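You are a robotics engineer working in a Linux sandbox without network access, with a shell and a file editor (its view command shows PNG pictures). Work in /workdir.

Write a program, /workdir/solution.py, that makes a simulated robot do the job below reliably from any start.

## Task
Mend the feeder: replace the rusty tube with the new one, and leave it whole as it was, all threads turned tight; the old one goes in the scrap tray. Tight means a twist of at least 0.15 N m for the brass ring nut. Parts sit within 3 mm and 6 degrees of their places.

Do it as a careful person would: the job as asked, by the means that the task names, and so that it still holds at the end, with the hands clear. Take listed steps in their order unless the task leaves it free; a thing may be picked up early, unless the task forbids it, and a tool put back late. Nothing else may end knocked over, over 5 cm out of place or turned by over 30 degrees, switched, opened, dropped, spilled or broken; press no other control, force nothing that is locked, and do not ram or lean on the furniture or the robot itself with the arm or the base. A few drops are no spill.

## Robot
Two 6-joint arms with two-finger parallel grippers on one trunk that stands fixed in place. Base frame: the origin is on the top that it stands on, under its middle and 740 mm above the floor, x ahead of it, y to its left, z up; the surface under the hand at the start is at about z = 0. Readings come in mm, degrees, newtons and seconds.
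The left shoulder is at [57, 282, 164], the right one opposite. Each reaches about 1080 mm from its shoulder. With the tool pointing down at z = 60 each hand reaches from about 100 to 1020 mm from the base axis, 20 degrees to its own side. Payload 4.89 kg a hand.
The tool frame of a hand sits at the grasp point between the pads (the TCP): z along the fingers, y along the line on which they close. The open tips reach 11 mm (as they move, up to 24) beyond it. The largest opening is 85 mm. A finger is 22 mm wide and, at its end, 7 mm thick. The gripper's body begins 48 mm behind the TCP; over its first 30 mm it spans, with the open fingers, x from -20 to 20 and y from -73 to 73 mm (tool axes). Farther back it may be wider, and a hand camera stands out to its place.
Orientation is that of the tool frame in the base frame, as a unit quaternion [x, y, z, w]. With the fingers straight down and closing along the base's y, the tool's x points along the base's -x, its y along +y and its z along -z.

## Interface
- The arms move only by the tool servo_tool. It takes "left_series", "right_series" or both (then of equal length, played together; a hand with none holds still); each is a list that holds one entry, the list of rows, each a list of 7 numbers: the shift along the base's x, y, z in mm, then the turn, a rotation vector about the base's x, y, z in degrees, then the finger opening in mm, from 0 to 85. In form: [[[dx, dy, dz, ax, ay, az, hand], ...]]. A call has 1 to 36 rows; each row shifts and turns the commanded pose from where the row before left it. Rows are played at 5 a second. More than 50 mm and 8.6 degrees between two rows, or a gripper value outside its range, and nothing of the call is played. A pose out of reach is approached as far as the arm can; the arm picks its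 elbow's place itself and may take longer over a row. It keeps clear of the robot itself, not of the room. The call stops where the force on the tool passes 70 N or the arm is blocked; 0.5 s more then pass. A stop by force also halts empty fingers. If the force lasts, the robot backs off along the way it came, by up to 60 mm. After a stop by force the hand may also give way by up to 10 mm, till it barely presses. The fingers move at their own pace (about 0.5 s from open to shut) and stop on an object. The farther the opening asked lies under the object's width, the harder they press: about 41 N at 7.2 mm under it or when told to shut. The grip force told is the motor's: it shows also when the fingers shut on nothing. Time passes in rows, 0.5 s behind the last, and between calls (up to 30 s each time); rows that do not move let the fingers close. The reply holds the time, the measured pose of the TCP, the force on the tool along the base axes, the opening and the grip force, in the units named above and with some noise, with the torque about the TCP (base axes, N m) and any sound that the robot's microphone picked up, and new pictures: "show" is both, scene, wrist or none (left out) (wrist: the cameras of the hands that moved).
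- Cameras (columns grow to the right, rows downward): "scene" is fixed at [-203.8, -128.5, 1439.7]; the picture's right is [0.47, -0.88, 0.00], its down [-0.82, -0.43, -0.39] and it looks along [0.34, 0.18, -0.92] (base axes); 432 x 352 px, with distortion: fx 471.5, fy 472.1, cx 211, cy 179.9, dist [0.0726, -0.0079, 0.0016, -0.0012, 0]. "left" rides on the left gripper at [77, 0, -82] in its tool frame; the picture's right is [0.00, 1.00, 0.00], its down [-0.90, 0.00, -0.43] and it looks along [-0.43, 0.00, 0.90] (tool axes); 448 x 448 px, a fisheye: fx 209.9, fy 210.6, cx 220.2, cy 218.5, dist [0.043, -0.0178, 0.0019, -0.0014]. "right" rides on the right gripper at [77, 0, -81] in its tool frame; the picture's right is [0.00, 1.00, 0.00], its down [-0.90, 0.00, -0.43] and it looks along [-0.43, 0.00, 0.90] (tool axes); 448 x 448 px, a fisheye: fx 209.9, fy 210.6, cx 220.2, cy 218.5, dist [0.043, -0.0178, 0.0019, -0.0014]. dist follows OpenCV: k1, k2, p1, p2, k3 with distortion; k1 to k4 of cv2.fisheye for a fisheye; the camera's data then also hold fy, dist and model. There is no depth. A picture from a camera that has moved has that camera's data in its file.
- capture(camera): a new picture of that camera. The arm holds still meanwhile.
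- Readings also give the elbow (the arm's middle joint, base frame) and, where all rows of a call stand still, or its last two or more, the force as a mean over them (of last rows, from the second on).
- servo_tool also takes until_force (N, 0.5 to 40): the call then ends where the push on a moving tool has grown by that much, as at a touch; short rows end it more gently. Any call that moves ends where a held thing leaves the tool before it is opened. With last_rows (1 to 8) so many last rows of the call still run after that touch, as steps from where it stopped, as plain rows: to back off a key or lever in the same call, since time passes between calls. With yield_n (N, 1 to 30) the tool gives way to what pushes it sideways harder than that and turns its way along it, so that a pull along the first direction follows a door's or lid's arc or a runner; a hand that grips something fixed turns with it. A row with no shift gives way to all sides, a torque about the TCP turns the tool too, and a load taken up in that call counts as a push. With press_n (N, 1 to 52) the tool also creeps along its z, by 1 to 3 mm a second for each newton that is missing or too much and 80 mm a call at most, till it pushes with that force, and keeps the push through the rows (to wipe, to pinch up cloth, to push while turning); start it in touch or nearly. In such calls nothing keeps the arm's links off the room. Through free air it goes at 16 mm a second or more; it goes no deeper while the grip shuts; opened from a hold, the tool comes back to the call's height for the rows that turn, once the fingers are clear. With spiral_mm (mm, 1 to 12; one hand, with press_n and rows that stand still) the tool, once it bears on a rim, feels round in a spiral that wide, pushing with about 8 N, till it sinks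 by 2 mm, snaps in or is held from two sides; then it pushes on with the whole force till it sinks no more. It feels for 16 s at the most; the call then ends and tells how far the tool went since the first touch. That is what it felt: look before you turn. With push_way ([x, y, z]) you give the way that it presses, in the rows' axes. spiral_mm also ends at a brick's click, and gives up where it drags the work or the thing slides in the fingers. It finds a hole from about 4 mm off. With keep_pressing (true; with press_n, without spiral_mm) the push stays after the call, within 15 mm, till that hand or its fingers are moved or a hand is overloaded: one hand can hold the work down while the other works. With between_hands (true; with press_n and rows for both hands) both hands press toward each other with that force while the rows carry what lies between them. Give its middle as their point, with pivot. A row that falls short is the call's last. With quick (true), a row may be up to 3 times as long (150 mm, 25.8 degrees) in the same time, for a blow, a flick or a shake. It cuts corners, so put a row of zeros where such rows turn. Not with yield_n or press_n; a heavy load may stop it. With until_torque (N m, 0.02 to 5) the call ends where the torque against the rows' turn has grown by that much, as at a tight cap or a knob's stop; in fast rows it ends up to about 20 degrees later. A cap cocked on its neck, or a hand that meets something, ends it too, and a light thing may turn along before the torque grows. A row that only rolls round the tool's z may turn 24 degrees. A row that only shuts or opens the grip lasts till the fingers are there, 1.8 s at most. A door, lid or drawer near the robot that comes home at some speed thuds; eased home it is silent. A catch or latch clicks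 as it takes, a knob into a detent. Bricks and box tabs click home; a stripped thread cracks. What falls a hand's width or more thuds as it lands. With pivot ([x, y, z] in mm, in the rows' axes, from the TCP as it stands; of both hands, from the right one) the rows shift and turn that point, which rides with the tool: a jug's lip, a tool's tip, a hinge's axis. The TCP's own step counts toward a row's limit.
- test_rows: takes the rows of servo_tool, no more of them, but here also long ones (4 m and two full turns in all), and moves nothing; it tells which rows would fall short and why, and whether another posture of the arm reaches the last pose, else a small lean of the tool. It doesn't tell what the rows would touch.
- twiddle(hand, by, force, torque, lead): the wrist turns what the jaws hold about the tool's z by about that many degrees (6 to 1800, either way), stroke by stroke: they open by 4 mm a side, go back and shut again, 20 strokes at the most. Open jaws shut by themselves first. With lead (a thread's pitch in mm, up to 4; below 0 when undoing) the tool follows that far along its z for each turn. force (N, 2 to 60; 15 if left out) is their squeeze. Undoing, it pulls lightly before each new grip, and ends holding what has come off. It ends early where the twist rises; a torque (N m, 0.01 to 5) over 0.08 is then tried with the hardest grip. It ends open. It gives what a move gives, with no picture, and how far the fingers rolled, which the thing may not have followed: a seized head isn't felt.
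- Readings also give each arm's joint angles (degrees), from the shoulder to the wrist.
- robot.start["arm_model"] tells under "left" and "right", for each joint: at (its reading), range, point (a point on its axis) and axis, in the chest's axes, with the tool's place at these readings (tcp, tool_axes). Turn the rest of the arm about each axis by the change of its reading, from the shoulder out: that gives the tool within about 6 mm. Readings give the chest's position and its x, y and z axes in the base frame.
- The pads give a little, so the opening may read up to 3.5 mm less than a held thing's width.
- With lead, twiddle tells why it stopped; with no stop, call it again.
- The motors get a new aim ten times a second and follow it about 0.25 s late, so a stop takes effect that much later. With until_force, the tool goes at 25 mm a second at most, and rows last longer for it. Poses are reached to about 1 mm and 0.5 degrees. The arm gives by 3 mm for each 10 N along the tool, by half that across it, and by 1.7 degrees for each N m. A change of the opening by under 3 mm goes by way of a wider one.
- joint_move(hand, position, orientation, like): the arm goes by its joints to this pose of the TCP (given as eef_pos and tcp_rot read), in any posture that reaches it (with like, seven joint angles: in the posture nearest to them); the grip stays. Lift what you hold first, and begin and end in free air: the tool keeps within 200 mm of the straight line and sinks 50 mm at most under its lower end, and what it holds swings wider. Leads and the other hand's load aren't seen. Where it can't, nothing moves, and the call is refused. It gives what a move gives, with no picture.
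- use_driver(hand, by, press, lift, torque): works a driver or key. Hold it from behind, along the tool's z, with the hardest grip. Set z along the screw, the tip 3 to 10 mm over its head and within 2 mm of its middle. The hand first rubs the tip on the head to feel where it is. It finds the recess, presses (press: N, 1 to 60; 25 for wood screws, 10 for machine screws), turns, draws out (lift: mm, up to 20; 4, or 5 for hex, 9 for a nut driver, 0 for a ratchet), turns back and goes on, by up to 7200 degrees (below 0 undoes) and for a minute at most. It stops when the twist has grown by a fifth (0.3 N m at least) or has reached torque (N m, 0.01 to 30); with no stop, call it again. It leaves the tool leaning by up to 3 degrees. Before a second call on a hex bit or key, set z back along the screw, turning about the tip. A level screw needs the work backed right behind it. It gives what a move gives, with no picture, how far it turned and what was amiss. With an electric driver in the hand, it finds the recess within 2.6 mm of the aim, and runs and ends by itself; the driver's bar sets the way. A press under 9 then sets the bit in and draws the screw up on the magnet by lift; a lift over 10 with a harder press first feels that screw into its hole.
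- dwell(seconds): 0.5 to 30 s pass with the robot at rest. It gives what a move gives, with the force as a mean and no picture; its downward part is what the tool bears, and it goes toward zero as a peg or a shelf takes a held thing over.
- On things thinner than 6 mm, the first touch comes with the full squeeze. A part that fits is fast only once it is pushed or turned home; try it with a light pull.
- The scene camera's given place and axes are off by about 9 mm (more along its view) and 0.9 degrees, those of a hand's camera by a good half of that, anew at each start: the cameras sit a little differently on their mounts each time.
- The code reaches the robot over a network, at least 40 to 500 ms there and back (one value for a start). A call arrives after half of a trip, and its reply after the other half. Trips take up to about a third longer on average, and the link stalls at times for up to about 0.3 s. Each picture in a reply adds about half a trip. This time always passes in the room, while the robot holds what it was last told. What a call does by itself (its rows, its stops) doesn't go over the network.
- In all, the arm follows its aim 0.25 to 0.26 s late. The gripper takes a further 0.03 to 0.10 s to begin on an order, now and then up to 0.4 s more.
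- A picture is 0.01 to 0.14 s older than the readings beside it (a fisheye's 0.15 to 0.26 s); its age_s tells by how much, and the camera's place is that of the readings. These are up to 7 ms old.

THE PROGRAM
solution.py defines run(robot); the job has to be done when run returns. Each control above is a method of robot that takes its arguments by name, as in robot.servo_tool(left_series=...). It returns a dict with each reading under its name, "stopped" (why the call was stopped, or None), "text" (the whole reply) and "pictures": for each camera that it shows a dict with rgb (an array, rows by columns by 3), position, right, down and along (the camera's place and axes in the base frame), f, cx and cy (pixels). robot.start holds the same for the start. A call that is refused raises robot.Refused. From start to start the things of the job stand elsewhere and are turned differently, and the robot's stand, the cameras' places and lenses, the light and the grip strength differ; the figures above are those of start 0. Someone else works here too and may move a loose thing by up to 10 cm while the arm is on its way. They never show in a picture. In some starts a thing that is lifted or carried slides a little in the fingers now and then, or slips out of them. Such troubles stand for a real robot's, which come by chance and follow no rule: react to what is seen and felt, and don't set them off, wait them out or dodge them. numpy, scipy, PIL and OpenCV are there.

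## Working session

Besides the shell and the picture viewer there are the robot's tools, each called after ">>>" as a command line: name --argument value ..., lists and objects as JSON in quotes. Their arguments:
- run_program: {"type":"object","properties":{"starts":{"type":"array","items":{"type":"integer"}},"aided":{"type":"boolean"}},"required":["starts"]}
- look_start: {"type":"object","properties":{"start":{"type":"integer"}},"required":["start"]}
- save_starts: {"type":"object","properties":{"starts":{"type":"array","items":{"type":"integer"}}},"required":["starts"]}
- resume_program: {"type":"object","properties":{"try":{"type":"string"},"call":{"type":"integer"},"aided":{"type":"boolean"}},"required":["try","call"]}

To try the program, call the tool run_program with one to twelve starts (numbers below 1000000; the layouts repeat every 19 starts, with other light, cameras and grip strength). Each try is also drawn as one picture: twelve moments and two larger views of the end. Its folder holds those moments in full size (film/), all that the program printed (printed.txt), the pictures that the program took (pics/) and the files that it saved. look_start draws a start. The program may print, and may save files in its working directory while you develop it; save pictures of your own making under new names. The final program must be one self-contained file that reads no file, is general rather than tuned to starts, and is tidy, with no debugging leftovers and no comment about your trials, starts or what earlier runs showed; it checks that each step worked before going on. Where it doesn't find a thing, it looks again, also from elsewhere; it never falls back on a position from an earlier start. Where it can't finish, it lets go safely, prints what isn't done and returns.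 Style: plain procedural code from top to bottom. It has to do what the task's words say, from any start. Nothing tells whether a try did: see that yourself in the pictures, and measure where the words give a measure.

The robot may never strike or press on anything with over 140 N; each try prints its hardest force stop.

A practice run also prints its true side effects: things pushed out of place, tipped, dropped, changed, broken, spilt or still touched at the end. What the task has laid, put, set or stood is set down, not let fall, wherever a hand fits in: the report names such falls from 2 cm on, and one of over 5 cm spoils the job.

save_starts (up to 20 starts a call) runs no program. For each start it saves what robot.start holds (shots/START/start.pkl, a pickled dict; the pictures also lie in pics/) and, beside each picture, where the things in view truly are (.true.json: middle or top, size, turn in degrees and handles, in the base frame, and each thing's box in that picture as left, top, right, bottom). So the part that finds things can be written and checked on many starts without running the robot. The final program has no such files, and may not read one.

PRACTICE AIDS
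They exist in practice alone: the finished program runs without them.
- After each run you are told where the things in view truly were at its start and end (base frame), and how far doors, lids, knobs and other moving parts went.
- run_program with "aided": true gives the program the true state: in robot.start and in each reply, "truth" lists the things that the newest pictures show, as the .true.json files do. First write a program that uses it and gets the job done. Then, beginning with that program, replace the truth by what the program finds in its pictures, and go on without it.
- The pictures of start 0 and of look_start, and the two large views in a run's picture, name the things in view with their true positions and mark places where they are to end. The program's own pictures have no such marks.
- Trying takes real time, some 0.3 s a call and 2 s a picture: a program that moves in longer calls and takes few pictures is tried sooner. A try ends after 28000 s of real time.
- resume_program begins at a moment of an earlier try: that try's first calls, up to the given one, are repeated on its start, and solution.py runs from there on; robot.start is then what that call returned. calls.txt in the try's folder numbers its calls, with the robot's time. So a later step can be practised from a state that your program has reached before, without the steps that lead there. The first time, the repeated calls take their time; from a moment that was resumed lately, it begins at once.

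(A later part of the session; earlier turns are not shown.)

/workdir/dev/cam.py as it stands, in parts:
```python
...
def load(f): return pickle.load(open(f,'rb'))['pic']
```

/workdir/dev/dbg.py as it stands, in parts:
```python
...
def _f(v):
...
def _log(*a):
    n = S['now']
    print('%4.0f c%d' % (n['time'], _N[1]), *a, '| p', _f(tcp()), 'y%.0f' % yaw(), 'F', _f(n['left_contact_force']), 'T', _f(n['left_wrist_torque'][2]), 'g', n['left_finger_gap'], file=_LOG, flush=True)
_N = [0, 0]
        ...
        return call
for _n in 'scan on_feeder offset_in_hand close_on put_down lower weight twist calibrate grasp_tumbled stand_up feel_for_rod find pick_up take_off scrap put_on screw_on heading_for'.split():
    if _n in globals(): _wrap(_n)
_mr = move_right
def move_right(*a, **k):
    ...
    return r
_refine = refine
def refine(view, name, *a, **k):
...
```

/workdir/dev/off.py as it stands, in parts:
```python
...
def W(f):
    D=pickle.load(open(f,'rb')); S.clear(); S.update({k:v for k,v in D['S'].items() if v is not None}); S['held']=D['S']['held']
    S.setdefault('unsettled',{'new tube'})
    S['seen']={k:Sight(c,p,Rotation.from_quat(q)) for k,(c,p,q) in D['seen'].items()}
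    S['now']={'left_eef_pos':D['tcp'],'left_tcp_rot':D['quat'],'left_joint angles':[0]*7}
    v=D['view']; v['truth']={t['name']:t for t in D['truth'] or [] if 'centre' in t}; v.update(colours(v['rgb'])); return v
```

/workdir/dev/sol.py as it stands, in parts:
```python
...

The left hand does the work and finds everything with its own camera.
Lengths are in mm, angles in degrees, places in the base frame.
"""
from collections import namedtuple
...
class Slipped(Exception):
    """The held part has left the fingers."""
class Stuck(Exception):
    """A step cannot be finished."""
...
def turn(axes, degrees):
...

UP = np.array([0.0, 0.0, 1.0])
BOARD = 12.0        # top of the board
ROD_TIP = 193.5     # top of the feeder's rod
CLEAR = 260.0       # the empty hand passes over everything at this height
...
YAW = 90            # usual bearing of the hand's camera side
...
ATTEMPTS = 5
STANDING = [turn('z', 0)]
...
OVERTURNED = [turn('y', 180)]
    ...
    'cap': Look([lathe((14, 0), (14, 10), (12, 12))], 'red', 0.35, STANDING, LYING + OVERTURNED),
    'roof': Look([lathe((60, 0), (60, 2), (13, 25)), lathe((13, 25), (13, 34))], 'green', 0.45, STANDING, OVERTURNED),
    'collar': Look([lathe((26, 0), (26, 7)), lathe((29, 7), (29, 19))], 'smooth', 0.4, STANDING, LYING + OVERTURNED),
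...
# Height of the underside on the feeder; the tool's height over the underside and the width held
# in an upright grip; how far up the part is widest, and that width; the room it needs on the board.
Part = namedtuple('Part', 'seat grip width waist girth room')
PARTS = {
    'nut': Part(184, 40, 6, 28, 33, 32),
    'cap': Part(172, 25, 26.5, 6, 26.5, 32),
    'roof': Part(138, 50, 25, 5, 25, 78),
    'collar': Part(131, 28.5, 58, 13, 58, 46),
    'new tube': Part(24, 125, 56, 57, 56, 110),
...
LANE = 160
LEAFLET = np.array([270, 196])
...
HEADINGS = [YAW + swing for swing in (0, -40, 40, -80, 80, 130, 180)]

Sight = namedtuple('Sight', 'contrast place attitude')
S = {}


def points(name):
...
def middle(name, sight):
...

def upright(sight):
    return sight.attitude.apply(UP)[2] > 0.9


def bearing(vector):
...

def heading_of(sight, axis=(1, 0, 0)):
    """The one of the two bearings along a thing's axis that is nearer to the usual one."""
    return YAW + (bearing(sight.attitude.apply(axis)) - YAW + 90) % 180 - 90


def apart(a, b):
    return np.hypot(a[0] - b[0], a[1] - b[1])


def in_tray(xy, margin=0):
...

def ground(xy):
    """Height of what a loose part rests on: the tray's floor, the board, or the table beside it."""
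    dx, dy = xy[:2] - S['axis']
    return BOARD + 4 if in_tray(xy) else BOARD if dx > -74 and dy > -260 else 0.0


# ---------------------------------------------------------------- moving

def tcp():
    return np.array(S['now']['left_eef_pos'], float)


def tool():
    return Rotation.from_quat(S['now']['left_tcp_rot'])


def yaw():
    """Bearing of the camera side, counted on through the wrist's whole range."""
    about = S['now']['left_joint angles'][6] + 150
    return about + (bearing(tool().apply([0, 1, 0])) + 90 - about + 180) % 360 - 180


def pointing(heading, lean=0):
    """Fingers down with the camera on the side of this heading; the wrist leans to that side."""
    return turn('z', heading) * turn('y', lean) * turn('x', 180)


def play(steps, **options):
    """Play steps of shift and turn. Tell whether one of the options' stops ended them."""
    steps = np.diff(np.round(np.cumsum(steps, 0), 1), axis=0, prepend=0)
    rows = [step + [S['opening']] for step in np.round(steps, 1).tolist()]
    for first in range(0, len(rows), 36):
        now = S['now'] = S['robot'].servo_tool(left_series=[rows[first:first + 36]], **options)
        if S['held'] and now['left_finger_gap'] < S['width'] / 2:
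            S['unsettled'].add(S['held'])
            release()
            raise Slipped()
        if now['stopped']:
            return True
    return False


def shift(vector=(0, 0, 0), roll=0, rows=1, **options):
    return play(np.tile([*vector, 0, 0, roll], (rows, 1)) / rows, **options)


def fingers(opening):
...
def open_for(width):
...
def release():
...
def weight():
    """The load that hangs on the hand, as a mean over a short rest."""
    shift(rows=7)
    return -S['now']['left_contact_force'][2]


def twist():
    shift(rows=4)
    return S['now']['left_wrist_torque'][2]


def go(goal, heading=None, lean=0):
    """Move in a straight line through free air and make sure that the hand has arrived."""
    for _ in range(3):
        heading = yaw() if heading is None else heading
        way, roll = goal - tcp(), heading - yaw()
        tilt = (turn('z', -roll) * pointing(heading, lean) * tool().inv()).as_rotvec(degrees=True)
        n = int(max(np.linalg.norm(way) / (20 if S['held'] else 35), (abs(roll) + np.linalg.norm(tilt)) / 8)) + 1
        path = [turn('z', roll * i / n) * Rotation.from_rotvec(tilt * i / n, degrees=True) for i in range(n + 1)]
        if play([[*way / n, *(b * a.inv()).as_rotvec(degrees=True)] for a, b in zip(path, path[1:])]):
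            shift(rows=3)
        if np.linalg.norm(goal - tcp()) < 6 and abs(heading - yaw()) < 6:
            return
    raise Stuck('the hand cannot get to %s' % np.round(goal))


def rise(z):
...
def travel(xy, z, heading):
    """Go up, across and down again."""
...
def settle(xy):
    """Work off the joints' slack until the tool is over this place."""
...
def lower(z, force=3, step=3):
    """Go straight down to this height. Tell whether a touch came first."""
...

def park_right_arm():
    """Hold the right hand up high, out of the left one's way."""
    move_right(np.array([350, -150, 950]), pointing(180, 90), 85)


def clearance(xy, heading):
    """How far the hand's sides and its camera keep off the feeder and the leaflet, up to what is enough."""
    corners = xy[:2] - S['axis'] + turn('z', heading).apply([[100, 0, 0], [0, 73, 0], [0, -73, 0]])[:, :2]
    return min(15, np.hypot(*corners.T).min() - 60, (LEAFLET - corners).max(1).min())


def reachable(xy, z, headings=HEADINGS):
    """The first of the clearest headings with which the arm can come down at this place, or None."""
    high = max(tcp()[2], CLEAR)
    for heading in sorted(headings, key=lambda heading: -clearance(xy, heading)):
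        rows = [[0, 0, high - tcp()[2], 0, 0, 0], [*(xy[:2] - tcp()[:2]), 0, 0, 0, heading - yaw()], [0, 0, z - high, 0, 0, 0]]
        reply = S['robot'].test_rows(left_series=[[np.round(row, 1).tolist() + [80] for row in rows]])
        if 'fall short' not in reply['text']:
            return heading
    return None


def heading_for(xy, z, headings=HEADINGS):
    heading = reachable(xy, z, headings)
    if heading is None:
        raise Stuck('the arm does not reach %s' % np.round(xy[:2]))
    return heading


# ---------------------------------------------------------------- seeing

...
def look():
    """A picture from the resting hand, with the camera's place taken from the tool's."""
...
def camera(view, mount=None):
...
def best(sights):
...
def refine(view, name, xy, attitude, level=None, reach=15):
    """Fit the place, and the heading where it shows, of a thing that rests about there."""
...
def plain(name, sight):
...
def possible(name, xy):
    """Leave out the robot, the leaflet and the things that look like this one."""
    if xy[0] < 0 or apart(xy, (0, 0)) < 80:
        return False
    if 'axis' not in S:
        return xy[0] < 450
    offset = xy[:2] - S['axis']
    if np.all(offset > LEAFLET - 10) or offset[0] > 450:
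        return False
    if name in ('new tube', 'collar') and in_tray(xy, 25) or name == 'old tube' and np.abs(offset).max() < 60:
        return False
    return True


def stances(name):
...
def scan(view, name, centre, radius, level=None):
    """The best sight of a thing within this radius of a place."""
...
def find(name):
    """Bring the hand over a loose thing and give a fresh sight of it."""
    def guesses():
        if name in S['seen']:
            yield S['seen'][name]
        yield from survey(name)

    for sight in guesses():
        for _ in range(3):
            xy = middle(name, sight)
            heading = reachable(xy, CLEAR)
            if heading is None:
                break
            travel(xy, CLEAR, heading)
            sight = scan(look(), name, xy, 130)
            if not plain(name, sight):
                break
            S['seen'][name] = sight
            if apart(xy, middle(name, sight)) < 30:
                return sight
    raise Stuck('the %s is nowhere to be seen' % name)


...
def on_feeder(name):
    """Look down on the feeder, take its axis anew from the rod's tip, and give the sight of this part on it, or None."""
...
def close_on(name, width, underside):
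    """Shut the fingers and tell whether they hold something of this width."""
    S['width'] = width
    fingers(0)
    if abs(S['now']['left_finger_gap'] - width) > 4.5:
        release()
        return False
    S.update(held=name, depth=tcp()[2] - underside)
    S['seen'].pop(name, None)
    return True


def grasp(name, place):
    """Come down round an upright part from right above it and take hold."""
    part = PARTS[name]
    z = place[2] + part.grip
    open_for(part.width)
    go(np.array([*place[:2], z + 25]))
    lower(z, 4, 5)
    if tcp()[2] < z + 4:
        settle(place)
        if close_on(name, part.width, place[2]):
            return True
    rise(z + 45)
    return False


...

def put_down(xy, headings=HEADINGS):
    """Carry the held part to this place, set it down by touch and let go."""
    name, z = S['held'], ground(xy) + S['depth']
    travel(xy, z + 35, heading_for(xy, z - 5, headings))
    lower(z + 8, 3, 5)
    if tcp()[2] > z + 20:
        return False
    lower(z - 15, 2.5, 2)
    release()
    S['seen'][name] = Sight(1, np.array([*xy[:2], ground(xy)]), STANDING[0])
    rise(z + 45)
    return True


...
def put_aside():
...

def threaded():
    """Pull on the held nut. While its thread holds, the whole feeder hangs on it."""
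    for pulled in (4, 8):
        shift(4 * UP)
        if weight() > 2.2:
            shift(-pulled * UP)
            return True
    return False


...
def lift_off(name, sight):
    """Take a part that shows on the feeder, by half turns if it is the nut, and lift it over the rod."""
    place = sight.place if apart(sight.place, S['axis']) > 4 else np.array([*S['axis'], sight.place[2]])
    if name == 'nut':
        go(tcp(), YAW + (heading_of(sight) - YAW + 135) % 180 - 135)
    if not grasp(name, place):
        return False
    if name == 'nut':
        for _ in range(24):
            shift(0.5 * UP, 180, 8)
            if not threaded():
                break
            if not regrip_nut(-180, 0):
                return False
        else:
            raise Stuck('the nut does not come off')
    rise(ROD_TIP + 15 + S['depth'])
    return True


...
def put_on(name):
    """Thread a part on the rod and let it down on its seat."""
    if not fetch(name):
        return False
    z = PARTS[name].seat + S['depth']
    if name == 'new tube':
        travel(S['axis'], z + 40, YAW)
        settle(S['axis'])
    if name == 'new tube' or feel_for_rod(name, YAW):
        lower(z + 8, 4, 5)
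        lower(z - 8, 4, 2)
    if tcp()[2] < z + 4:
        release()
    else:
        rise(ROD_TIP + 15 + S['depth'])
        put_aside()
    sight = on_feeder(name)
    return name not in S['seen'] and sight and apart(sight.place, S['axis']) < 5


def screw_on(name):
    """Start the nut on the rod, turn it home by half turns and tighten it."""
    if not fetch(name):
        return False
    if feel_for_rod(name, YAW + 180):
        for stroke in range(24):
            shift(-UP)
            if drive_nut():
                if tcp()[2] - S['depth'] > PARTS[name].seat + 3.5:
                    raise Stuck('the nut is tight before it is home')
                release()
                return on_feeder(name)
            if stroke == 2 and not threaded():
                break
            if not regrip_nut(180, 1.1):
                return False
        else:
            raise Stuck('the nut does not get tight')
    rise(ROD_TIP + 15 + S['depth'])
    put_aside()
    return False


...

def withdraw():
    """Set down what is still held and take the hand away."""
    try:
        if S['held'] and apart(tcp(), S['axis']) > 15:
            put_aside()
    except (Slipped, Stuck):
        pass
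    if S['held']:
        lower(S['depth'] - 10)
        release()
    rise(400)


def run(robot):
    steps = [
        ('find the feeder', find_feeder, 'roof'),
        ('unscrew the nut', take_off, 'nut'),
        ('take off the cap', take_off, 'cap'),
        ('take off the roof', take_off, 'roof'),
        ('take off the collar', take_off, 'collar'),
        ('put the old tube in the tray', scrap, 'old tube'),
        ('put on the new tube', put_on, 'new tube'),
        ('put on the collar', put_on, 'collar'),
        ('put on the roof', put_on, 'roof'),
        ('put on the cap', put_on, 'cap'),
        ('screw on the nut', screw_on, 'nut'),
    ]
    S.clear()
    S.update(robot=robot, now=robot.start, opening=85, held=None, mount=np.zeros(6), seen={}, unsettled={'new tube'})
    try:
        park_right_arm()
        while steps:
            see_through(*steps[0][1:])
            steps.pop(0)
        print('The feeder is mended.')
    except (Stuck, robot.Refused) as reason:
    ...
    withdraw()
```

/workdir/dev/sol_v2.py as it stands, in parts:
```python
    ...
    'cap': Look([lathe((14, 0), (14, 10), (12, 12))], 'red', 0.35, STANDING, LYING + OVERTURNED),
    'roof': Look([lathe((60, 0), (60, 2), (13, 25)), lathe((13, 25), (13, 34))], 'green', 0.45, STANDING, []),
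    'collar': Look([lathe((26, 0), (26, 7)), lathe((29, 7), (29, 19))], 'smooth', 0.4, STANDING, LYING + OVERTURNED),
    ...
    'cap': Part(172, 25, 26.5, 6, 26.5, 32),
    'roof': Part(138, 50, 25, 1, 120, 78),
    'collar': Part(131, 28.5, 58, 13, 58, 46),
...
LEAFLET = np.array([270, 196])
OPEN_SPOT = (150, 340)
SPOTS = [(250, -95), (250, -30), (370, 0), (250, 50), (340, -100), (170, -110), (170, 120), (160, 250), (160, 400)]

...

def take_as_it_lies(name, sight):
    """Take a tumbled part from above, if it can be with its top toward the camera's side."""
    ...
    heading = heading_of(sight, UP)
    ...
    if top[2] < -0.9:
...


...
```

View /workdir/dev/m.png

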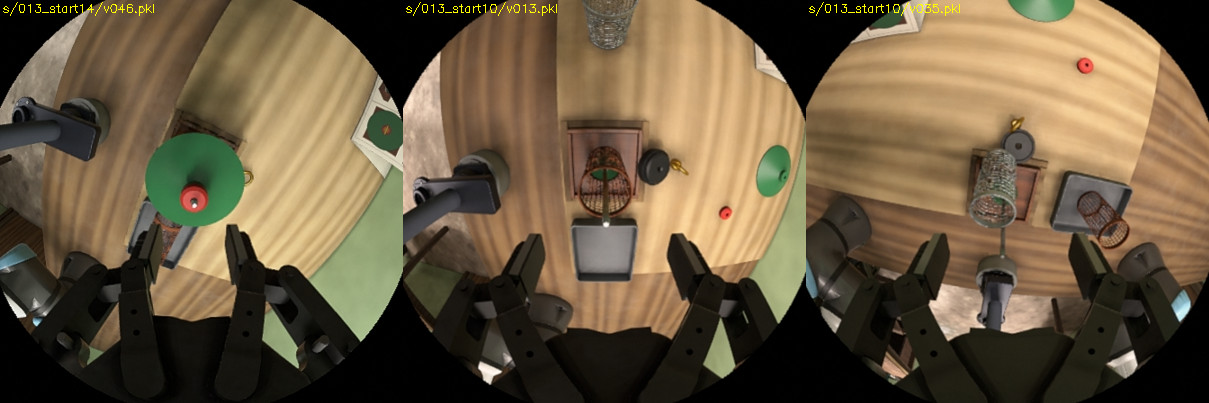

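```bash
cd /workdir/dev; cp sol_v2.py sol.py; python - <<'E'
s=open('sol.py').read()
def rep(a,b):
    global s
    assert s.count(a)==1,(s.count(a),a)
    s=s.replace(a,b)
def between(a,b,new):
    global s
    i=s.index(a); s=s[:i]+new+s[s.index(b,i):]
rep("The left hand does the work and finds everything with its own camera.\n","The left hand does the work and finds everything with its own camera.\nThe right hand only helps to stand up a part that has tumbled.\n")
rep("'green', 0.45, STANDING, []),","'green', 0.45, STANDING, OVERTURNED),")
rep("Part(138, 50, 25, 1, 120, 78)","Part(138, 50, 25, 5, 25, 78)")
rep("Part(131, 28.5, 58, 13, 58, 46)","Part(131, 26, 58, 13, 58, 46)")
rep("in an upright grip; how far up the part is widest, and that width; the room it needs on the board.","in an upright grip; how far up a tumbled part is taken, and its width there; the room it needs.")
rep("OPEN_SPOT = (150, 340)\n","")
rep("UP = np.array([0.0, 0.0, 1.0])\n","UP = np.array([0.0, 0.0, 1.0])\nLEFT = np.array([0.0, 1.0, 0.0])\n")
rep("Sight = namedtuple('Sight', 'contrast place attitude')\n","Sight = namedtuple('Sight', 'contrast place attitude')\nEMPTY_HAND = dict(opening=85, held=None, width=0, depth=0)\n")
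rep('''def upright(sight):''','''def body(name, sight):
    return sight.place + sight.attitude.apply(points(name))


def upright(sight):''')
between("def heading_of","def apart",'''def heading_along(vector):
    """The bearing of a vector, counted within the wrist's range."""
    return (bearing(vector) + 45) % 360 - 45


def heading_of(sight):
    """The one of the two bearings along a thing's length that is nearer to the usual one."""
    return YAW + (bearing(sight.attitude.apply([1, 0, 0])) - YAW + 90) % 180 - 90


''')
between("def ground(xy)","def shift(",'''def ground(xy):
    """Height of what a loose part rests on: the foot, the tray's floor, the board, or the table beside it."""
    dx, dy = xy[:2] - S['axis']
    if max(abs(dx), abs(dy)) < 60:
        return BOARD + 18
    return BOARD + 4 if in_tray(xy) else BOARD if dx > -74 and dy > -260 else 0.0


# ---------------------------------------------------------------- moving

def use(hand):
    """Go on with this hand. The other one stays as it is."""
    S[S['hand']] = {key: S[key] for key in EMPTY_HAND}
    S.update(S.get(hand, EMPTY_HAND), hand=hand)


def reading(name):
    return S['now'][S['hand'] + '_' + name]


def tcp():
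    return np.array(reading('eef_pos'), float)


def tool():
    return Rotation.from_quat(reading('tcp_rot'))


def yaw():
    """Bearing of the camera side, counted on through the wrist's whole range."""
    about = reading('joint angles')[6] + 150
    side = tool().apply([1, 0, 0]) + np.cross(UP, tool().apply([0, 1, 0]))
    return about + (bearing(side) - about + 180) % 360 - 180


def pointing(heading, lean=0, bank=0):
    """Fingers down with the camera on the side of this heading; the wrist leans to that side and banks across it."""
    return turn('z', heading) * turn('y', lean) * turn('x', 180 - bank)


def play(steps, **options):
    """Play steps of shift and turn. Tell whether one of the options' stops ended them."""
    steps = np.diff(np.round(np.cumsum(steps, 0), 1), axis=0, prepend=0)
    rows = [step + [S['opening']] for step in np.round(steps, 1).tolist()]
    for first in range(0, len(rows), 36):
        S['now'] = S['robot'].servo_tool(**{S['hand'] + '_series': [rows[first:first + 36]]}, **options)
        if S['held'] and reading('finger_gap') < S['width'] / 2:
            S['unsettled'].add(S['held'])
            release()
            raise Slipped()
        if S['now']['stopped']:
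            return True
    return False


''')
rep("-S['now']['left_contact_force'][2]","-reading('contact_force')[2]")
rep("S['now']['left_wrist_torque'][2]","reading('wrist_torque')[2]")
rep("def go(goal, heading=None, lean=0):","def go(goal, heading=None, lean=0, bank=0):")
rep("pointing(heading, lean) * tool().inv()","pointing(heading, lean, bank) * tool().inv()")
between("def clearance","def heading_for",'''def clearance(xy, heading):
    """How far the hand keeps off the feeder, the leaflet and the other parts, up to what is enough."""
    hand = xy[:2] + turn('z', heading).apply([[0, 40, 0], [0, -40, 0], [0, 73, 0], [0, -73, 0], [100, 0, 0]])[:, :2]
    gaps = [15, np.hypot(*(hand - S['axis']).T).min() - 60, (S['axis'] + LEAFLET - hand).max(1).min()]
    for name, sight in S['seen'].items():
        centre, shape = middle(name, sight), body(name, sight)
        radius = np.hypot(*(shape - centre)[:, :2].T).max()
        if name in PARTS and apart(centre, xy) > 0.6 * radius + 12:
            near = hand if shape[:, 2].max() > 80 else hand[:2]
            gaps.append(np.hypot(*(near - centre[:2]).T).min() - radius - 10)
    return min(gaps)


def reachable(xy, z, headings=HEADINGS):
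    """The first of the clearest headings with which the arm can come down at this place, or None."""
    high = max(tcp()[2], CLEAR)
    for heading in sorted(headings, key=lambda heading: -clearance(xy, heading)):
        moves = [[0, 0, high - tcp()[2], 0, 0, 0], [*(xy[:2] - tcp()[:2]), 0, 0, 0, heading - yaw()], [0, 0, z - high, 0, 0, 0]]
        rows = [np.round(move, 1).tolist() + [S['opening']] for move in moves]
        if 'fall short' not in S['robot'].test_rows(**{S['hand'] + '_series': [rows]})['text']:
            return heading
    return None


''')
rep("np.abs(offset).max() < 60:","np.abs(offset).max() < 82:")
between("    for sight in guesses():","    raise Stuck('the %s is nowhere",'''    for guess in guesses():
        for headings in (HEADINGS, HEADINGS[:1], HEADINGS):
            xy = middle(name, guess)
            heading = reachable(xy, CLEAR, headings)
            if heading is not None:
                travel(xy, CLEAR, heading)
                sight = scan(look(), name, xy, 130)
                if plain(name, sight):
                    guess = S['seen'][name] = sight
                    if apart(xy, middle(name, sight)) < 30:
                        return sight
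''')
rep("abs(S['now']['left_finger_gap'] - width)","abs(reading('finger_gap') - width)")
between("def grasp(name","def put_down",'''def grip_on(name, sight):
    """The tool's place for taking a part as it rests, the width there, and the headings that suit."""
    part, top = PARTS[name], sight.attitude.apply(UP)
    if upright(sight):
        headings = [heading_of(sight), heading_of(sight) + 180] if name == 'nut' else HEADINGS
        return sight.place + part.grip * UP, part.width, headings
    headings = HEADINGS if top[2] < -0.9 else [heading_along(-top), heading_along(top)]
    waists = [sight.place + (part.waist + along) * top for along in ((0, -28, 28) if 'tube' in name else (0,))]
    waist = max(waists, key=lambda waist: max(clearance(waist, heading) for heading in headings))
    tips = max(waist[2] - 13, body(name, sight)[:, 2].min())
    return np.array([*waist[:2], tips + 24 - (part.girth / 2 - 6) ** 2 / 105]), part.girth, headings


def hover(name, sight):
    """Bring the open hand just over a loose part, turned so that it fits between its neighbours."""
    goal, width, headings = grip_on(name, sight)
    heading = heading_for(goal, goal[2], headings)
    open_for(width)
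    if apart(goal, tcp()) > 20 or abs(heading - yaw()) > 20:
        travel(goal, CLEAR, heading)
    go(np.array([*goal[:2], tcp()[2]]), heading)
    lower(goal[2] + 50, 4, 5)


def grasp(name, sight):
    """Come down round a part from right above it and take hold."""
    goal, width, _ = grip_on(name, sight)
    open_for(width)
    lower(goal[2] + 30, 4, 5)
    settle(goal)
    if name == 'roof' and not upright(sight):
        fingers(width + 9)
    lower(goal[2], 4, 3)
    if tcp()[2] < goal[2] + 4.5:
        settle(goal)
        if close_on(name, width, body(name, sight)[:, 2].min()):
            return True
    rise(goal[2] + 50)
    return False


''')
between("def take_as_it_lies","def threaded",'''def park_right_hand():
    """Hold the right hand up high, out of the left one's way, and go on with the left."""
    use('right')
    rise(CLEAR)
    go(np.array([350, -150, 950]), 180, 90)
    use('left')


def stand_up(name, sight):
    """Pass the held, tumbled part to the right hand, which takes it by its top and sets it down upright."""
    part, top = PARTS[name], tool().inv().apply(sight.attitude.apply(UP))
    waist = tool().inv().apply(sight.place + sight.attitude.apply(part.waist * UP) - tcp()) * [1, 0, 1]
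    side = -1 if top[0] > 0.5 else 1
    heading, lean = 180 - 90 * side, side * np.degrees(np.arctan2(top[2], -side * top[0]))
    meeting = np.array([S['axis'][0] + LANE, -200, 340])
    travel(meeting, meeting[2], heading)
    go(meeting, heading, lean)
    goal = tcp() + tool().apply(waist) + (part.waist - part.grip) * LEFT
    use('right')
    open_for(part.width)
    for place in (goal - 200 * LEFT + 400 * UP, goal - 200 * LEFT, goal - 35 * LEFT):
        go(place, 180, bank=90)
    for _ in range(3):
        shift(0.8 * (goal - 35 * LEFT - tcp()))
    shift(goal - tcp(), rows=12, until_force=5)
    taken = close_on(name, part.width, tcp()[2] - part.grip)
    use('left')
    if taken:
        release()
    go(tcp() - 80 * tool().apply(UP), heading, lean)
    go(meeting + 520 * LEFT + 60 * UP, heading)
    try:
        if taken:
            use('right')
            go(meeting, 180)
        else:
            park_right_hand()
        put_aside()
    finally:
        if not S['held']:
            park_right_hand()


def draw_out(name, sight):
    """With the wrist leaning outward, pinch a part that rests close by the feeder and draw it away."""
    centre = middle(name, sight)
    heading = heading_along(centre[:2] - S['axis'])
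    back, outward = -pointing(heading, 20).apply(UP), turn('z', heading).apply([70, 0, 0])
    goal = np.array([*centre[:2], max(centre[2] - 12, ground(centre) + 3)]) + 22 * back
    fingers(85 if PARTS[name].girth > 40 else 60)
    travel(goal + 150 * back, CLEAR, heading)
    go(goal + 150 * back, heading, 20)
    shift(goal - tcp(), rows=34, until_force=4)
    fingers(0)
    shift(outward + 2 * UP, rows=20, until_force=10)
    fingers(85)
    rise(CLEAR)
    go(tcp(), heading)
    S['seen'][name] = sight._replace(place=sight.place + outward)


def pick_up(name):
    """Find a loose part, wherever and however it rests by now, and take it from above."""
    missed = False
    for _ in range(2 * ATTEMPTS):
        sight = find(name)
        distance = apart(middle(name, sight), S['axis'])
        if distance < 110 and (missed or name in ('nut', 'cap')):
            draw_out(name, sight)
            missed = False
            continue
        hover(name, sight)
        view = look()
        close = best(refine(view, name, middle(name, sight), stance, None, 25) for stance in stances(name))
        if plain(name, close):
            sight = S['seen'][name] = close
            hover(name, sight)
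        missed = not grasp(name, sight)
        if missed:
            S['unsettled'].add(name)
        elif upright(sight) or name == 'old tube':
            return
        else:
            stand_up(name, sight)
    raise Stuck('the %s cannot be picked up' % name)


''')
between("    place = sight.place if apart","    if name == 'nut':\n        for _ in range(24)",'''    if apart(sight.place, S['axis']) < 4:
        sight = sight._replace(place=np.array([*S['axis'], sight.place[2]]))
    go(np.array([*sight.place[:2], tcp()[2]]), YAW + (heading_of(sight) - YAW + 135) % 180 - 135 if name == 'nut' else None)
    if not grasp(name, sight):
        return False
''')
rep('''    if tcp()[2] < z + 4:
        release()
    else:''','''    if tcp()[2] < z + 9:
        release()
    else:''')
rep("sight and apart(sight.place, S['axis']) < 5","sight and apart(sight.place, S['axis']) < 3.5")
rep('''                if tcp()[2] - S['depth'] > PARTS[name].seat + 3.5:
                    raise Stuck('the nut is tight before it is home')
                release()
                return on_feeder(name)''','''                home = tcp()[2] - S['depth'] < PARTS[name].seat + 3.5
                release()
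                return on_feeder(name) and home''')
between("def park_right_arm","def withdraw","")
rep("S.update(robot=robot, now=robot.start, opening=85, held=None, mount","S.update(EMPTY_HAND, hand='left', robot=robot, now=robot.start, mount")
rep("        park_right_arm()\n","        park_right_hand()\n")
open('sol.py','w').write(s)

s=open('dbg.py').read()
between("_mr = move_right","_refine = refine","")
rep("'F', _f(n['left_contact_force']), 'T', _f(n['left_wrist_torque'][2]), 'g', n['left_finger_gap']","'F', _f(reading('contact_force')), 'T', _f(reading('wrist_torque')[2]), 'g', reading('finger_gap'), S['hand'][0]")
rep("grasp_tumbled stand_up","grasp draw_out stand_up")
open('dbg.py','w').write(s)
s=open('res.py').read()
rep("S.update(robot=","S.update(hand='left',width=0,depth=0,robot=")
open('res.py','w').write(s)
s=open('off.py').read()
rep("S.setdefault('unsettled',{'new tube'})","S.setdefault('unsettled',{'new tube'}); S['hand']='left'")
open('off.py','w').write(s)
E
python res.py "013_start5:47:on_feeder('nut'); pick_up('nut')" "013_start15:37:on_feeder('roof'); pick_up('roof')" > res_plan.py; cat sol.py dbg.py res_plan.py > ../solution.py; python -c "import sol"; grep -n "left_\|right_" sol.py
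```

```text
661:def park_right_hand():
697:            park_right_hand()
701:            park_right_hand()
954:        park_right_hand()013_start5  702 c560 sc
013_start15  502 c351 sc
```

>>> resume_program --try "013_start15" --call 351 --aided true

```text
start 15: the program ran to its end; ended at 569 s after 48 calls; force stops 0; side effects: nf roof is still touched; picture: runs/017_start15/film.png
truly, at the start (base frame, mm): new tube middle [160.0, 154.0, 69.0], turned 95.0 degrees; feeder roof middle [225.0, 20.0, 155.0], turned -90.0 degrees; red rain cap middle [225.0, 20.0, 178.0], turned -90.0 degrees; brass ring nut middle [225.0, 20.0, 206.0], turned -90.0 degrees; rusty tube middle [225.0, 20.0, 81.0], turned -90.0 degrees; scrap tray top [225.0, -158.0, 16.0], turned -90.0 degrees; leaflet middle [592.0, 426.0, 145.0], turned -90.0 degrees; nut feeder job board middle [421.0, 200.0, 11.0], turned -90.0 degrees
truly, at the end (base frame, mm): new tube middle [225.0, 21.0, 81.0], turned 95.0 degrees; black collar middle [224.0, 20.0, 141.0], turned -8.0 degrees; feeder roof middle [383.0, -223.0, 341.0], turned 49.0 degrees; red rain cap middle [474.0, -11.0, 18.0], turned -90.0 degrees; brass ring nut middle [475.0, -77.0, 34.0], turned 90.0 degrees; rusty tube middle [223.0, -158.0, 73.0], turned -90.0 degrees; scrap tray top [225.0, -158.0, 16.0], turned -90.0 degrees; scrap tray middle [225.0, -158.0, 27.0], turned -90.0 degrees; feeder foot middle [224.0, 20.0, 103.0], turned -90.0 degrees
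!! 566.9 None None ["right hand out of reach, approached as far as the arm can: row 5 (row 5: the arm can't t
!! 567.9 None None ["right hand out of reach, approached as far as the arm can: row 1 (row 1: the arm can't t
!! 568.9 None None ["right hand out of reach, approached as far as the arm can: row 1 (row 1: the arm can't t
ended Stuck('the hand cannot get to [ 382. -455.  739.]')
t 568.9
```

```bash
cd /workdir/dev; cat > kin.py <<'E'
import pickle,numpy as np
from scipy.spatial.transform import Rotation as R
from scipy.optimize import least_squares
import sol
D=pickle.load(open('/workdir/shots/0/start.pkl','rb')); M=D['arm_model']; chest=np.array(D['chest position'])
def joints(m): return m['joints'] if isinstance(m,dict) and 'joints' in m else m
def fk(h,q):
    m=M[h]; Rm=np.eye(3); t=np.zeros(3); pts=[]
    for j,a in zip(joints(m),q):
        p=np.array(j['point']); r=R.from_rotvec(np.array(j['axis'])*np.radians(a-j['at'])).as_matrix()
        pts.append(Rm@p+t+chest); t=Rm@(p-r@p)+t; Rm=Rm@r
    return Rm@np.array(m['tcp'])+t+chest, Rm@np.array(m['tool_axes']).T, pts
def follow(h,q,goal,att,n=20):
    p0,r0,_=fk(h,q); r0=R.from_matrix(r0); w=(att*r0.inv()).as_rotvec(); q=np.array(q,float); Q=[]; err=0
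    for i in range(1,n+1):
        p=p0+(np.array(goal)-p0)*i/n; r=R.from_rotvec(w*i/n)*r0
        def f(x):
            a,b,_=fk(h,x); return np.r_[a-p,200*(R.from_matrix(b)*r.inv()).as_rotvec(),0.01*(x-q)]
        s=least_squares(f,q); q=s.x; err=max(err,np.abs(s.fun[:6]).max()); Q.append(q)
    Q=np.array(Q); print(h,goal,'err %.1f'%err,'q',q.round(),'wrist2',Q[:,-2].min().round(),Q[:,-2].max().round(),'elbow',Q[:,-4].min().round(),Q[:,-4].max().round())
    return q
if __name__=='__main__':
    print(type(M['right']), M['right'].keys() if isinstance(M['right'],dict) else ''); print([(j['at'],j['range']) for j in joints(M['right'])])
    P=sol.pointing
    q0=[j['at'] for j in joints(M['right'])]
    qp=follow('right',q0,(350,-150,950),P(180,90))
    for x in (385,435):
        q=follow('right',qp,(560,-450,850),P(180,90)); q=follow('right',q,(x,-400,340),P(180,0,90)); q=follow('right',q,(x,-215,340),P(180,0,90))
        q=follow('right',q,(x,-200,340),P(180))
        for spot in ((x+90,-225,40),(x+210,70,40)):
            a=follow('right',q,spot,P(90)); a=follow('right',a,(*spot[:2],260),P(90)); follow('right',a,(350,-150,950),P(180,90))
        q=follow('left',[j['at'] for j in joints(M['left'])],(x,-200,340),P(90)); q=follow('left',q,(x,-200,340),P(90,90)); q=follow('left',q,(x,-120,340),P(90,90));q=follow('left',q,(x,320,400),P(90))
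E
python kin.py
```

```text
<class 'dict'> dict_keys(['at', 'range', 'point', 'axis', 'slides', 'tcp', 'tool_axes'])Traceback (most recent call last):
  File "/workdir/dev/kin.py", line 23, in <module>
    print(type(M['right']), M['right'].keys() if isinstance(M['right'],dict) else ''); print([(j['at'],j['range']) for j in joints(M['right'])])
                                                                                               ~^^^^^^
TypeError: string indices must be integers, not 'str'
```

```bash
cd /workdir/dev; sed -i "s/^def joints(m).*/def joints(m): return [dict(at=a,range=r,point=p,axis=x) for a,r,p,x in zip(m['at'],m['range'],m['point'],m['axis'])]/" kin.py; python kin.py
```

```text
<class 'dict'> dict_keys(['at', 'range', 'point', 'axis', 'slides', 'tcp', 'tool_axes'])
[(10.33, [-170.0, 170.0]), (0.75, [-95.0, 112.0]), (0.0, [0.0, 0.0]), (85.18, [2.0, 164.0]), (85.94, [-66.0, 273.0]), (90.0, [-170.0, 170.0]), (10.33, [-175.0, 175.0])]
right (350, -150, 950) err 0.0 q [ 51.  -7.   0.  54. 138. 141.   0.] wrist2 91.0 141.0 elbow 54.0 85.0
right (560, -450, 850) err 0.0 q [-38. -17.   0.  80. 153.  52.   0.] wrist2 52.0 136.0 elbow 57.0 80.0
right (385, -400, 340) err 0.0 q [-54.   1.   0. 111.  22.  54. -90.] wrist2 18.0 54.0 elbow 83.0 111.0
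right (385, -215, 340) err 0.0 q [-31.  -9.   0. 120.  21.  31. -90.] wrist2 31.0 53.0 elbow 112.0 120.0
right (385, -200, 340) err 0.0 q [ 14. -17.   0. 105.  88.  90.  14.] wrist2 31.0 90.0 elbow 105.0 120.0
right (475, -225, 40) err 0.0 q [  8.  11.   0. 128. 140.  90.  98.] wrist2 90.0 90.0 elbow 107.0 128.0
right (475, -225, 260) err 0.0 q [  8.  -6.   0. 108. 102.  90.  98.] wrist2 90.0 90.0 elbow 108.0 128.0
right (350, -150, 950) err 0.0 q [ 51.  -7.   0.  54. 138. 141.   0.] wrist2 94.0 148.0 elbow 54.0 106.0
right (595, 70, 40) err 0.0 q [ 32.  41.   0.  80. 121.  90. 122.] wrist2 90.0 90.0 elbow 80.0 106.0
right (595, 70, 260) err 0.0 q [ 32.  31.   0.  62.  94.  90. 122.] wrist2 90.0 90.0 elbow 62.0 80.0
right (350, -150, 950) err 0.0 q [ 51.  -7.   0.  54. 138. 141.   0.] wrist2 95.0 151.0 elbow 54.0 63.0
left (385, -200, 340) err 0.0 q [ 51.  28.   0.  56.  84.  90. -39.] wrist2 90.0 90.0 elbow 56.0 88.0
left (385, -200, 340) err 0.0 q [ 34.  31.  -0. 107. 228.  34.  -0.] wrist2 34.0 87.0 elbow 61.0 110.0
left (385, -120, 340) err 0.0 q [ 25.  25.  -0. 117. 232.  25.  -0.] wrist2 25.0 33.0 elbow 108.0 117.0
left (385, 320, 400) err 0.0 q [ -6. -23.  -0. 100.  77.  90. -96.] wrist2 21.0 90.0 elbow 100.0 129.0
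right (560, -450, 850) err 0.0 q [-38. -17.   0.  80. 153.  52.   0.] wrist2 52.0 136.0 elbow 57.0 80.0
right (435, -400, 340) err 0.0 q [-49.   7.   0. 105.  22.  49. -90.] wrist2 18.0 49.0 elbow 83.0 105.0
right (435, -215, 340) err 0.0 q [-26.  -1.   0. 114.  22.  26. -90.] wrist2 26.0 48.0 elbow 106.0 114.0
right (435, -200, 340) err 0.0 q [ 12. -11.   0. 101.  90.  90.  12.] wrist2 27.0 90.0 elbow 101.0 115.0
right (525, -225, 40) err 0.0 q [  7.  17.   0. 121. 138.  90.  97.] wrist2 90.0 90.0 elbow 102.0 121.0
right (525, -225, 260) err 0.0 q [  7.   1.   0. 102. 103.  90.  97.] wrist2 90.0 90.0 elbow 102.0 120.0
right (350, -150, 950) err 0.0 q [ 51.  -7.   0.  54. 138. 141.   0.] wrist2 94.0 147.0 elbow 54.0 101.0
right (645, 70, 40) err 0.0 q [ 30.  45.   0.  72. 117.  90. 120.] wrist2 90.0 90.0 elbow 72.0 101.0
right (645, 70, 260) err 0.0 q [ 30.  38.   0.  52.  90.  90. 120.] wrist2 90.0 90.0 elbow 52.0 71.0
right (350, -150, 950) err 0.0 q [ 51.  -7.   0.  54. 138. 141.   0.] wrist2 95.0 150.0 elbow 53.0 63.0
left (435, -200, 340) err 0.0 q [ 48.  32.   0.  50.  82.  90. -42.] wrist2 90.0 90.0 elbow 50.0 88.0
left (435, -200, 340) err 0.0 q [ 31.  34.  -0. 101. 225.  31.  -0.] wrist2 31.0 87.0 elbow 55.0 105.0
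left (435, -120, 340) err 0.0 q [ 22.  29.  -0. 111. 229.  22.  -0.] wrist2 22.0 30.0 elbow 101.0 111.0
left (435, 320, 400) err 0.0 q [ -5. -17.  -0.  96.  80.  90. -95.] wrist2 19.0 90.0 elbow 96.0 123.0
```

```bash
cd /workdir/dev; python - <<'E'
from kin import *
P=sol.pointing
qp=follow('right',[j['at'] for j in joints(M['right'])],(350,-150,950),P(180,90))
for x in (385,435):
    q=follow('right',qp,(550,-500,550),P(180)); q=follow('right',q,(x,-310,340),P(180,0,90)); q=follow('right',q,(x,-250,340),P(180,0,90))
    q2=follow('right',q,(550,-500,550),P(180)); follow('right',q2,(350,-150,950),P(180,90))
    q=follow('left',[j['at'] for j in joints(M['left'])],(x,-200,340),P(90)); q=follow('left',q,(x,-200,340),P(90,90)); q=follow('left',q,(x,-120,340),P(90,90));q=follow('left',q,(x,-120,340),P(90))
    q=follow('left',q,(x,-200,340),P(180));q=follow('left',q,(x,-200,340),P(270,-11))
E
```

```text
right (350, -150, 950) err 0.0 q [ 51.  -7.   0.  54. 138. 141.   0.] wrist2 91.0 141.0 elbow 54.0 85.0
right (550, -500, 550) err 0.0 q [-25.   6.   0.  52.  58.  90. -25.] wrist2 80.0 136.0 elbow 52.0 63.0
right (385, -310, 340) err 0.0 q [-45.  -5.   0. 117.  22.  45. -90.] wrist2 45.0 86.0 elbow 56.0 117.0
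right (385, -250, 340) err 0.0 q [-36.  -8.   0. 120.  22.  36. -90.] wrist2 36.0 44.0 elbow 117.0 120.0
right (550, -500, 550) err 0.0 q [-25.   6.   0.  52.  58.  90. -25.] wrist2 37.0 90.0 elbow 52.0 117.0
right (350, -150, 950) err 0.0 q [ 51.  -7.   0.  54. 138. 141.   0.] wrist2 80.0 141.0 elbow 54.0 63.0
left (385, -200, 340) err 0.0 q [ 51.  28.   0.  56.  84.  90. -39.] wrist2 90.0 90.0 elbow 56.0 88.0
left (385, -200, 340) err 0.0 q [ 34.  31.  -0. 107. 228.  34.  -0.] wrist2 34.0 87.0 elbow 61.0 110.0
left (385, -120, 340) err 0.0 q [ 25.  25.  -0. 117. 232.  25.  -0.] wrist2 25.0 33.0 elbow 108.0 117.0
left (385, -120, 340) err 0.0 q [ 47.  17.  -0.  71.  88.  90. -43.] wrist2 25.0 90.0 elbow 71.0 121.0
left (385, -200, 340) err 0.0 q [51. 28. -0. 56. 84. 90. 51.] wrist2 90.0 90.0 elbow 56.0 71.0
left (385, -200, 340) err 0.0 q [ 49.  21.  -0.  68.  98.  83. 139.] wrist2 83.0 89.0 elbow 56.0 68.0
right (550, -500, 550) err 0.0 q [-25.   6.   0.  52.  58.  90. -25.] wrist2 80.0 136.0 elbow 52.0 63.0
right (435, -310, 340) err 0.0 q [-39.   2.   0. 111.  22.  39. -90.] wrist2 39.0 86.0 elbow 55.0 111.0
right (435, -250, 340) err 0.0 q [-31.  -1.   0. 113.  22.  31. -90.] wrist2 31.0 39.0 elbow 111.0 113.0
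right (550, -500, 550) err 0.0 q [-25.   6.   0.  52.  58.  90. -25.] wrist2 33.0 90.0 elbow 52.0 111.0
right (350, -150, 950) err 0.0 q [ 51.  -7.   0.  54. 138. 141.   0.] wrist2 80.0 141.0 elbow 54.0 63.0
left (435, -200, 340) err 0.0 q [ 48.  32.   0.  50.  82.  90. -42.] wrist2 90.0 90.0 elbow 50.0 88.0
left (435, -200, 340) err 0.0 q [ 31.  34.  -0. 101. 225.  31.  -0.] wrist2 31.0 87.0 elbow 55.0 105.0
left (435, -120, 340) err 0.0 q [ 22.  29.  -0. 111. 229.  22.  -0.] wrist2 22.0 30.0 elbow 101.0 111.0
left (435, -120, 340) err 0.0 q [ 43.  21.  -0.  66.  87.  90. -47.] wrist2 23.0 90.0 elbow 66.0 115.0
left (435, -200, 340) err 0.0 q [48. 32. -0. 50. 82. 90. 48.] wrist2 90.0 90.0 elbow 50.0 65.0
left (435, -200, 340) err 0.0 q [ 46.  25.  -0.  62.  96.  82. 136.] wrist2 82.0 89.0 elbow 50.0 62.0
```

```bash
cd /workdir/dev; python - <<'E'
s=open('sol.py').read()
def between(a,b,new):
    global s
    i=s.index(a); s=s[:i]+new+s[s.index(b,i):]
between("def stand_up","def draw_out",'''def take_over(name, goal):
    """With the level right hand, take hold of the top of the part that the left one holds out to it."""
    use('right')
    open_for(PARTS[name].width)
    go(np.array([550, -500, 550]), 180)
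    go(goal - 100 * LEFT, 180, bank=90)
    go(goal - 35 * LEFT, 180, bank=90)
    for _ in range(3):
        shift(0.8 * (goal - 35 * LEFT - tcp()))
    shift(goal - tcp(), rows=12, until_force=5)
    taken = close_on(name, PARTS[name].width, tcp()[2] - PARTS[name].grip)
    if not taken:
        go(goal - 100 * LEFT, 180, bank=90)
    use('left')
    return taken


def stand_up(name, sight):
    """Pass the held, tumbled part to the right hand, which sets it down upright."""
    part, top = PARTS[name], tool().inv().apply(sight.attitude.apply(UP))
    waist = tool().inv().apply(sight.place + sight.attitude.apply(part.waist * UP) - tcp()) * [1, 0, 1]
    side = -1 if top[0] > 0.5 else 1
    heading, lean = 180 - 90 * side, side * np.degrees(np.arctan2(top[2], -side * top[0]))
    meeting = np.array([S['axis'][0] + LANE, -200, 340])
    travel(meeting, meeting[2], heading)
    go(meeting, heading, lean)
    try:
        if take_over(name, tcp() + tool().apply(waist) + (part.waist - part.grip) * LEFT):
            release()
        go(tcp() - 80 * tool().apply(UP), heading, lean)
        go(tcp(), heading)
        go(meeting + 520 * LEFT + 60 * UP, YAW)
        use('right')
        go(meeting, 180)
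        if S['held']:
            put_aside()
    finally:
        park_right_hand()
    if S['held']:
        put_aside()


''')
between("def park_right_hand","def take_over",'''def let_go():
    """Set down what the hand still holds: on a free place if it can be, or else right below."""
    try:
        if S['held'] and apart(tcp(), S['axis']) > 15:
            put_aside()
        if S['held']:
            lower(S['depth'] - 10)
    except (Slipped, Stuck):
        pass
    if S['held']:
        release()


def park_right_hand():
    """Hold the right hand up high, out of the left one's way, and go on with the left."""
    use('right')
    let_go()
    rise(CLEAR)
    go(np.array([350, -150, 950]), 180, 90)
    use('left')


''')
between("def withdraw","def run(","")
s=s.replace("    withdraw()\n","    let_go()\n    rise(400)\n")
open('sol.py','w').write(s)
E
cat sol.py dbg.py res_plan.py > ../solution.py; python -c "import sol"
```

```text
(no output)
```

>>> resume_program --try "013_start15" --call 351 --aided true

```text
start 15: the program ran to its end; ended at 631 s after 108 calls; force stops 0; side effects: none; picture: runs/018_start15/film.png
truly, at the start (base frame, mm): new tube middle [160.0, 154.0, 69.0], turned 95.0 degrees; feeder roof middle [225.0, 20.0, 155.0], turned -90.0 degrees; red rain cap middle [225.0, 20.0, 178.0], turned -90.0 degrees; brass ring nut middle [225.0, 20.0, 206.0], turned -90.0 degrees; rusty tube middle [225.0, 20.0, 81.0], turned -90.0 degrees; scrap tray top [225.0, -158.0, 16.0], turned -90.0 degrees; leaflet middle [592.0, 426.0, 145.0], turned -90.0 degrees; nut feeder job board middle [421.0, 200.0, 11.0], turned -90.0 degrees
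truly, at the end (base frame, mm): new tube middle [225.0, 21.0, 81.0], turned 95.0 degrees; black collar middle [224.0, 20.0, 141.0], turned -8.0 degrees; feeder roof middle [387.0, 15.0, 29.0], turned -47.0 degrees; red rain cap middle [474.0, -11.0, 18.0], turned -90.0 degrees; brass ring nut middle [475.0, -77.0, 34.0], turned 90.0 degrees; rusty tube middle [223.0, -158.0, 73.0], turned -90.0 degrees; scrap tray top [225.0, -158.0, 16.0], turned -90.0 degrees; feeder foot middle [224.0, 20.0, 103.0], turned -90.0 degrees; nut feeder job board middle [421.0, 200.0, 11.0], turned -90.0 degrees; scrap tray middle [225.0, -158.0, 27.0], turned -90.0 degrees; leaflet middle [592.0, 426.0, 145.0], turned -90.0 degrees
!! 609.6 roof None ['right hand out of reach, approached as far as the arm can: row 7 (row 7: joint 6 at its 
!! 610.6 roof None ['right hand out of reach, approached as far as the arm can: row 1 (row 1: joint 6 at its 
!! 611.7 roof None ['right hand out of reach, approached as far as the arm can: row 1 (row 1: joint 6 at its 
!! 612.7 roof None ['right hand out of reach, approached as far as the arm can: row 1 (row 1: joint 6 at its 
!! 625.4 None None ['right hand out of reach, approached as far as the arm can: row 1 (row 1: joint 6 at its 
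!! 626.4 None None ['right hand out of reach, approached as far as the arm can: row 1 (row 1: joint 6 at its 
!! 627.4 None None ['right hand out of reach, approached as far as the arm can: row 1 (row 1: joint 6 at its 
!! 628.4 None None ['right hand out of reach, approached as far as the arm can: row 1 (row 1: joint 6 at its 
!! 629.5 None None ['right hand out of reach, approached as far as the arm can: row 1 (row 1: joint 6 at its 
!! 630.5 None None ['right hand out of reach, approached as far as the arm can: row 1 (row 1: joint 6 at its 
ended Stuck('the hand cannot get to [ 350 -150  950]')
t 630.5
```

>>> resume_program --try "013_start5" --call 560 --aided true

```text
start 5: the program ran to its end; ended at 816 s after 73 calls; force stops 1, the hardest at 70 N; side effects: none; picture: runs/019_start5/film.png
truly, at the start (base frame, mm): new tube middle [242.0, 335.0, 69.0], turned -49.0 degrees; feeder roof middle [225.0, 70.0, 155.0], turned -90.0 degrees; red rain cap middle [225.0, 70.0, 178.0], turned -90.0 degrees; brass ring nut middle [225.0, 70.0, 206.0], turned -90.0 degrees; rusty tube middle [225.0, 70.0, 81.0], turned -90.0 degrees; scrap tray top [225.0, -108.0, 16.0], turned -90.0 degrees; leaflet middle [592.0, 476.0, 145.0], turned -90.0 degrees; nut feeder job board middle [421.0, 250.0, 11.0], turned -90.0 degrees
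truly, at the end (base frame, mm): new tube middle [225.0, 71.0, 81.0], turned -10.0 degrees; feeder roof middle [225.0, 70.0, 155.0], turned -90.0 degrees; red rain cap middle [225.0, 71.0, 178.0], turned -91.0 degrees; brass ring nut middle [358.0, -12.0, 19.0], turned -163.0 degrees; rusty tube middle [227.0, -106.0, 73.0], turned -90.0 degrees; leaflet middle [592.0, 476.0, 145.0], turned -90.0 degrees; nut feeder job board middle [421.0, 250.0, 11.0], turned -90.0 degrees; scrap tray middle [225.0, -108.0, 27.0], turned -90.0 degrees; feeder foot middle [225.0, 70.0, 103.0], turned -90.0 degrees
!! 755.0 None stopped in row 1 (left hand): the force on the tool passed i []
!! 811.6 None None ['right hand out of reach, approached as far as the arm can: row 10 (row 10: joint 6 at it
!! 812.5 None None ['right hand out of reach, approached as far as the arm can: row 1 (row 1: joint 6 at its 
!! 813.3 None None ['right hand out of reach, approached as far as the arm can: row 1 (row 1: joint 6 at its 
!! 814.2 None None ['right hand out of reach, approached as far as the arm can: row 1 (row 1: joint 6 at its 
!! 815.1 None None ['right hand out of reach, approached as far as the arm can: row 1 (row 1: joint 6 at its 
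!! 816.0 None None ['right hand out of reach, approached as far as the arm can: row 1 (row 1: joint 6 at its 
ended Stuck('the hand cannot get to [ 350 -150  950]')
t 816.0
```

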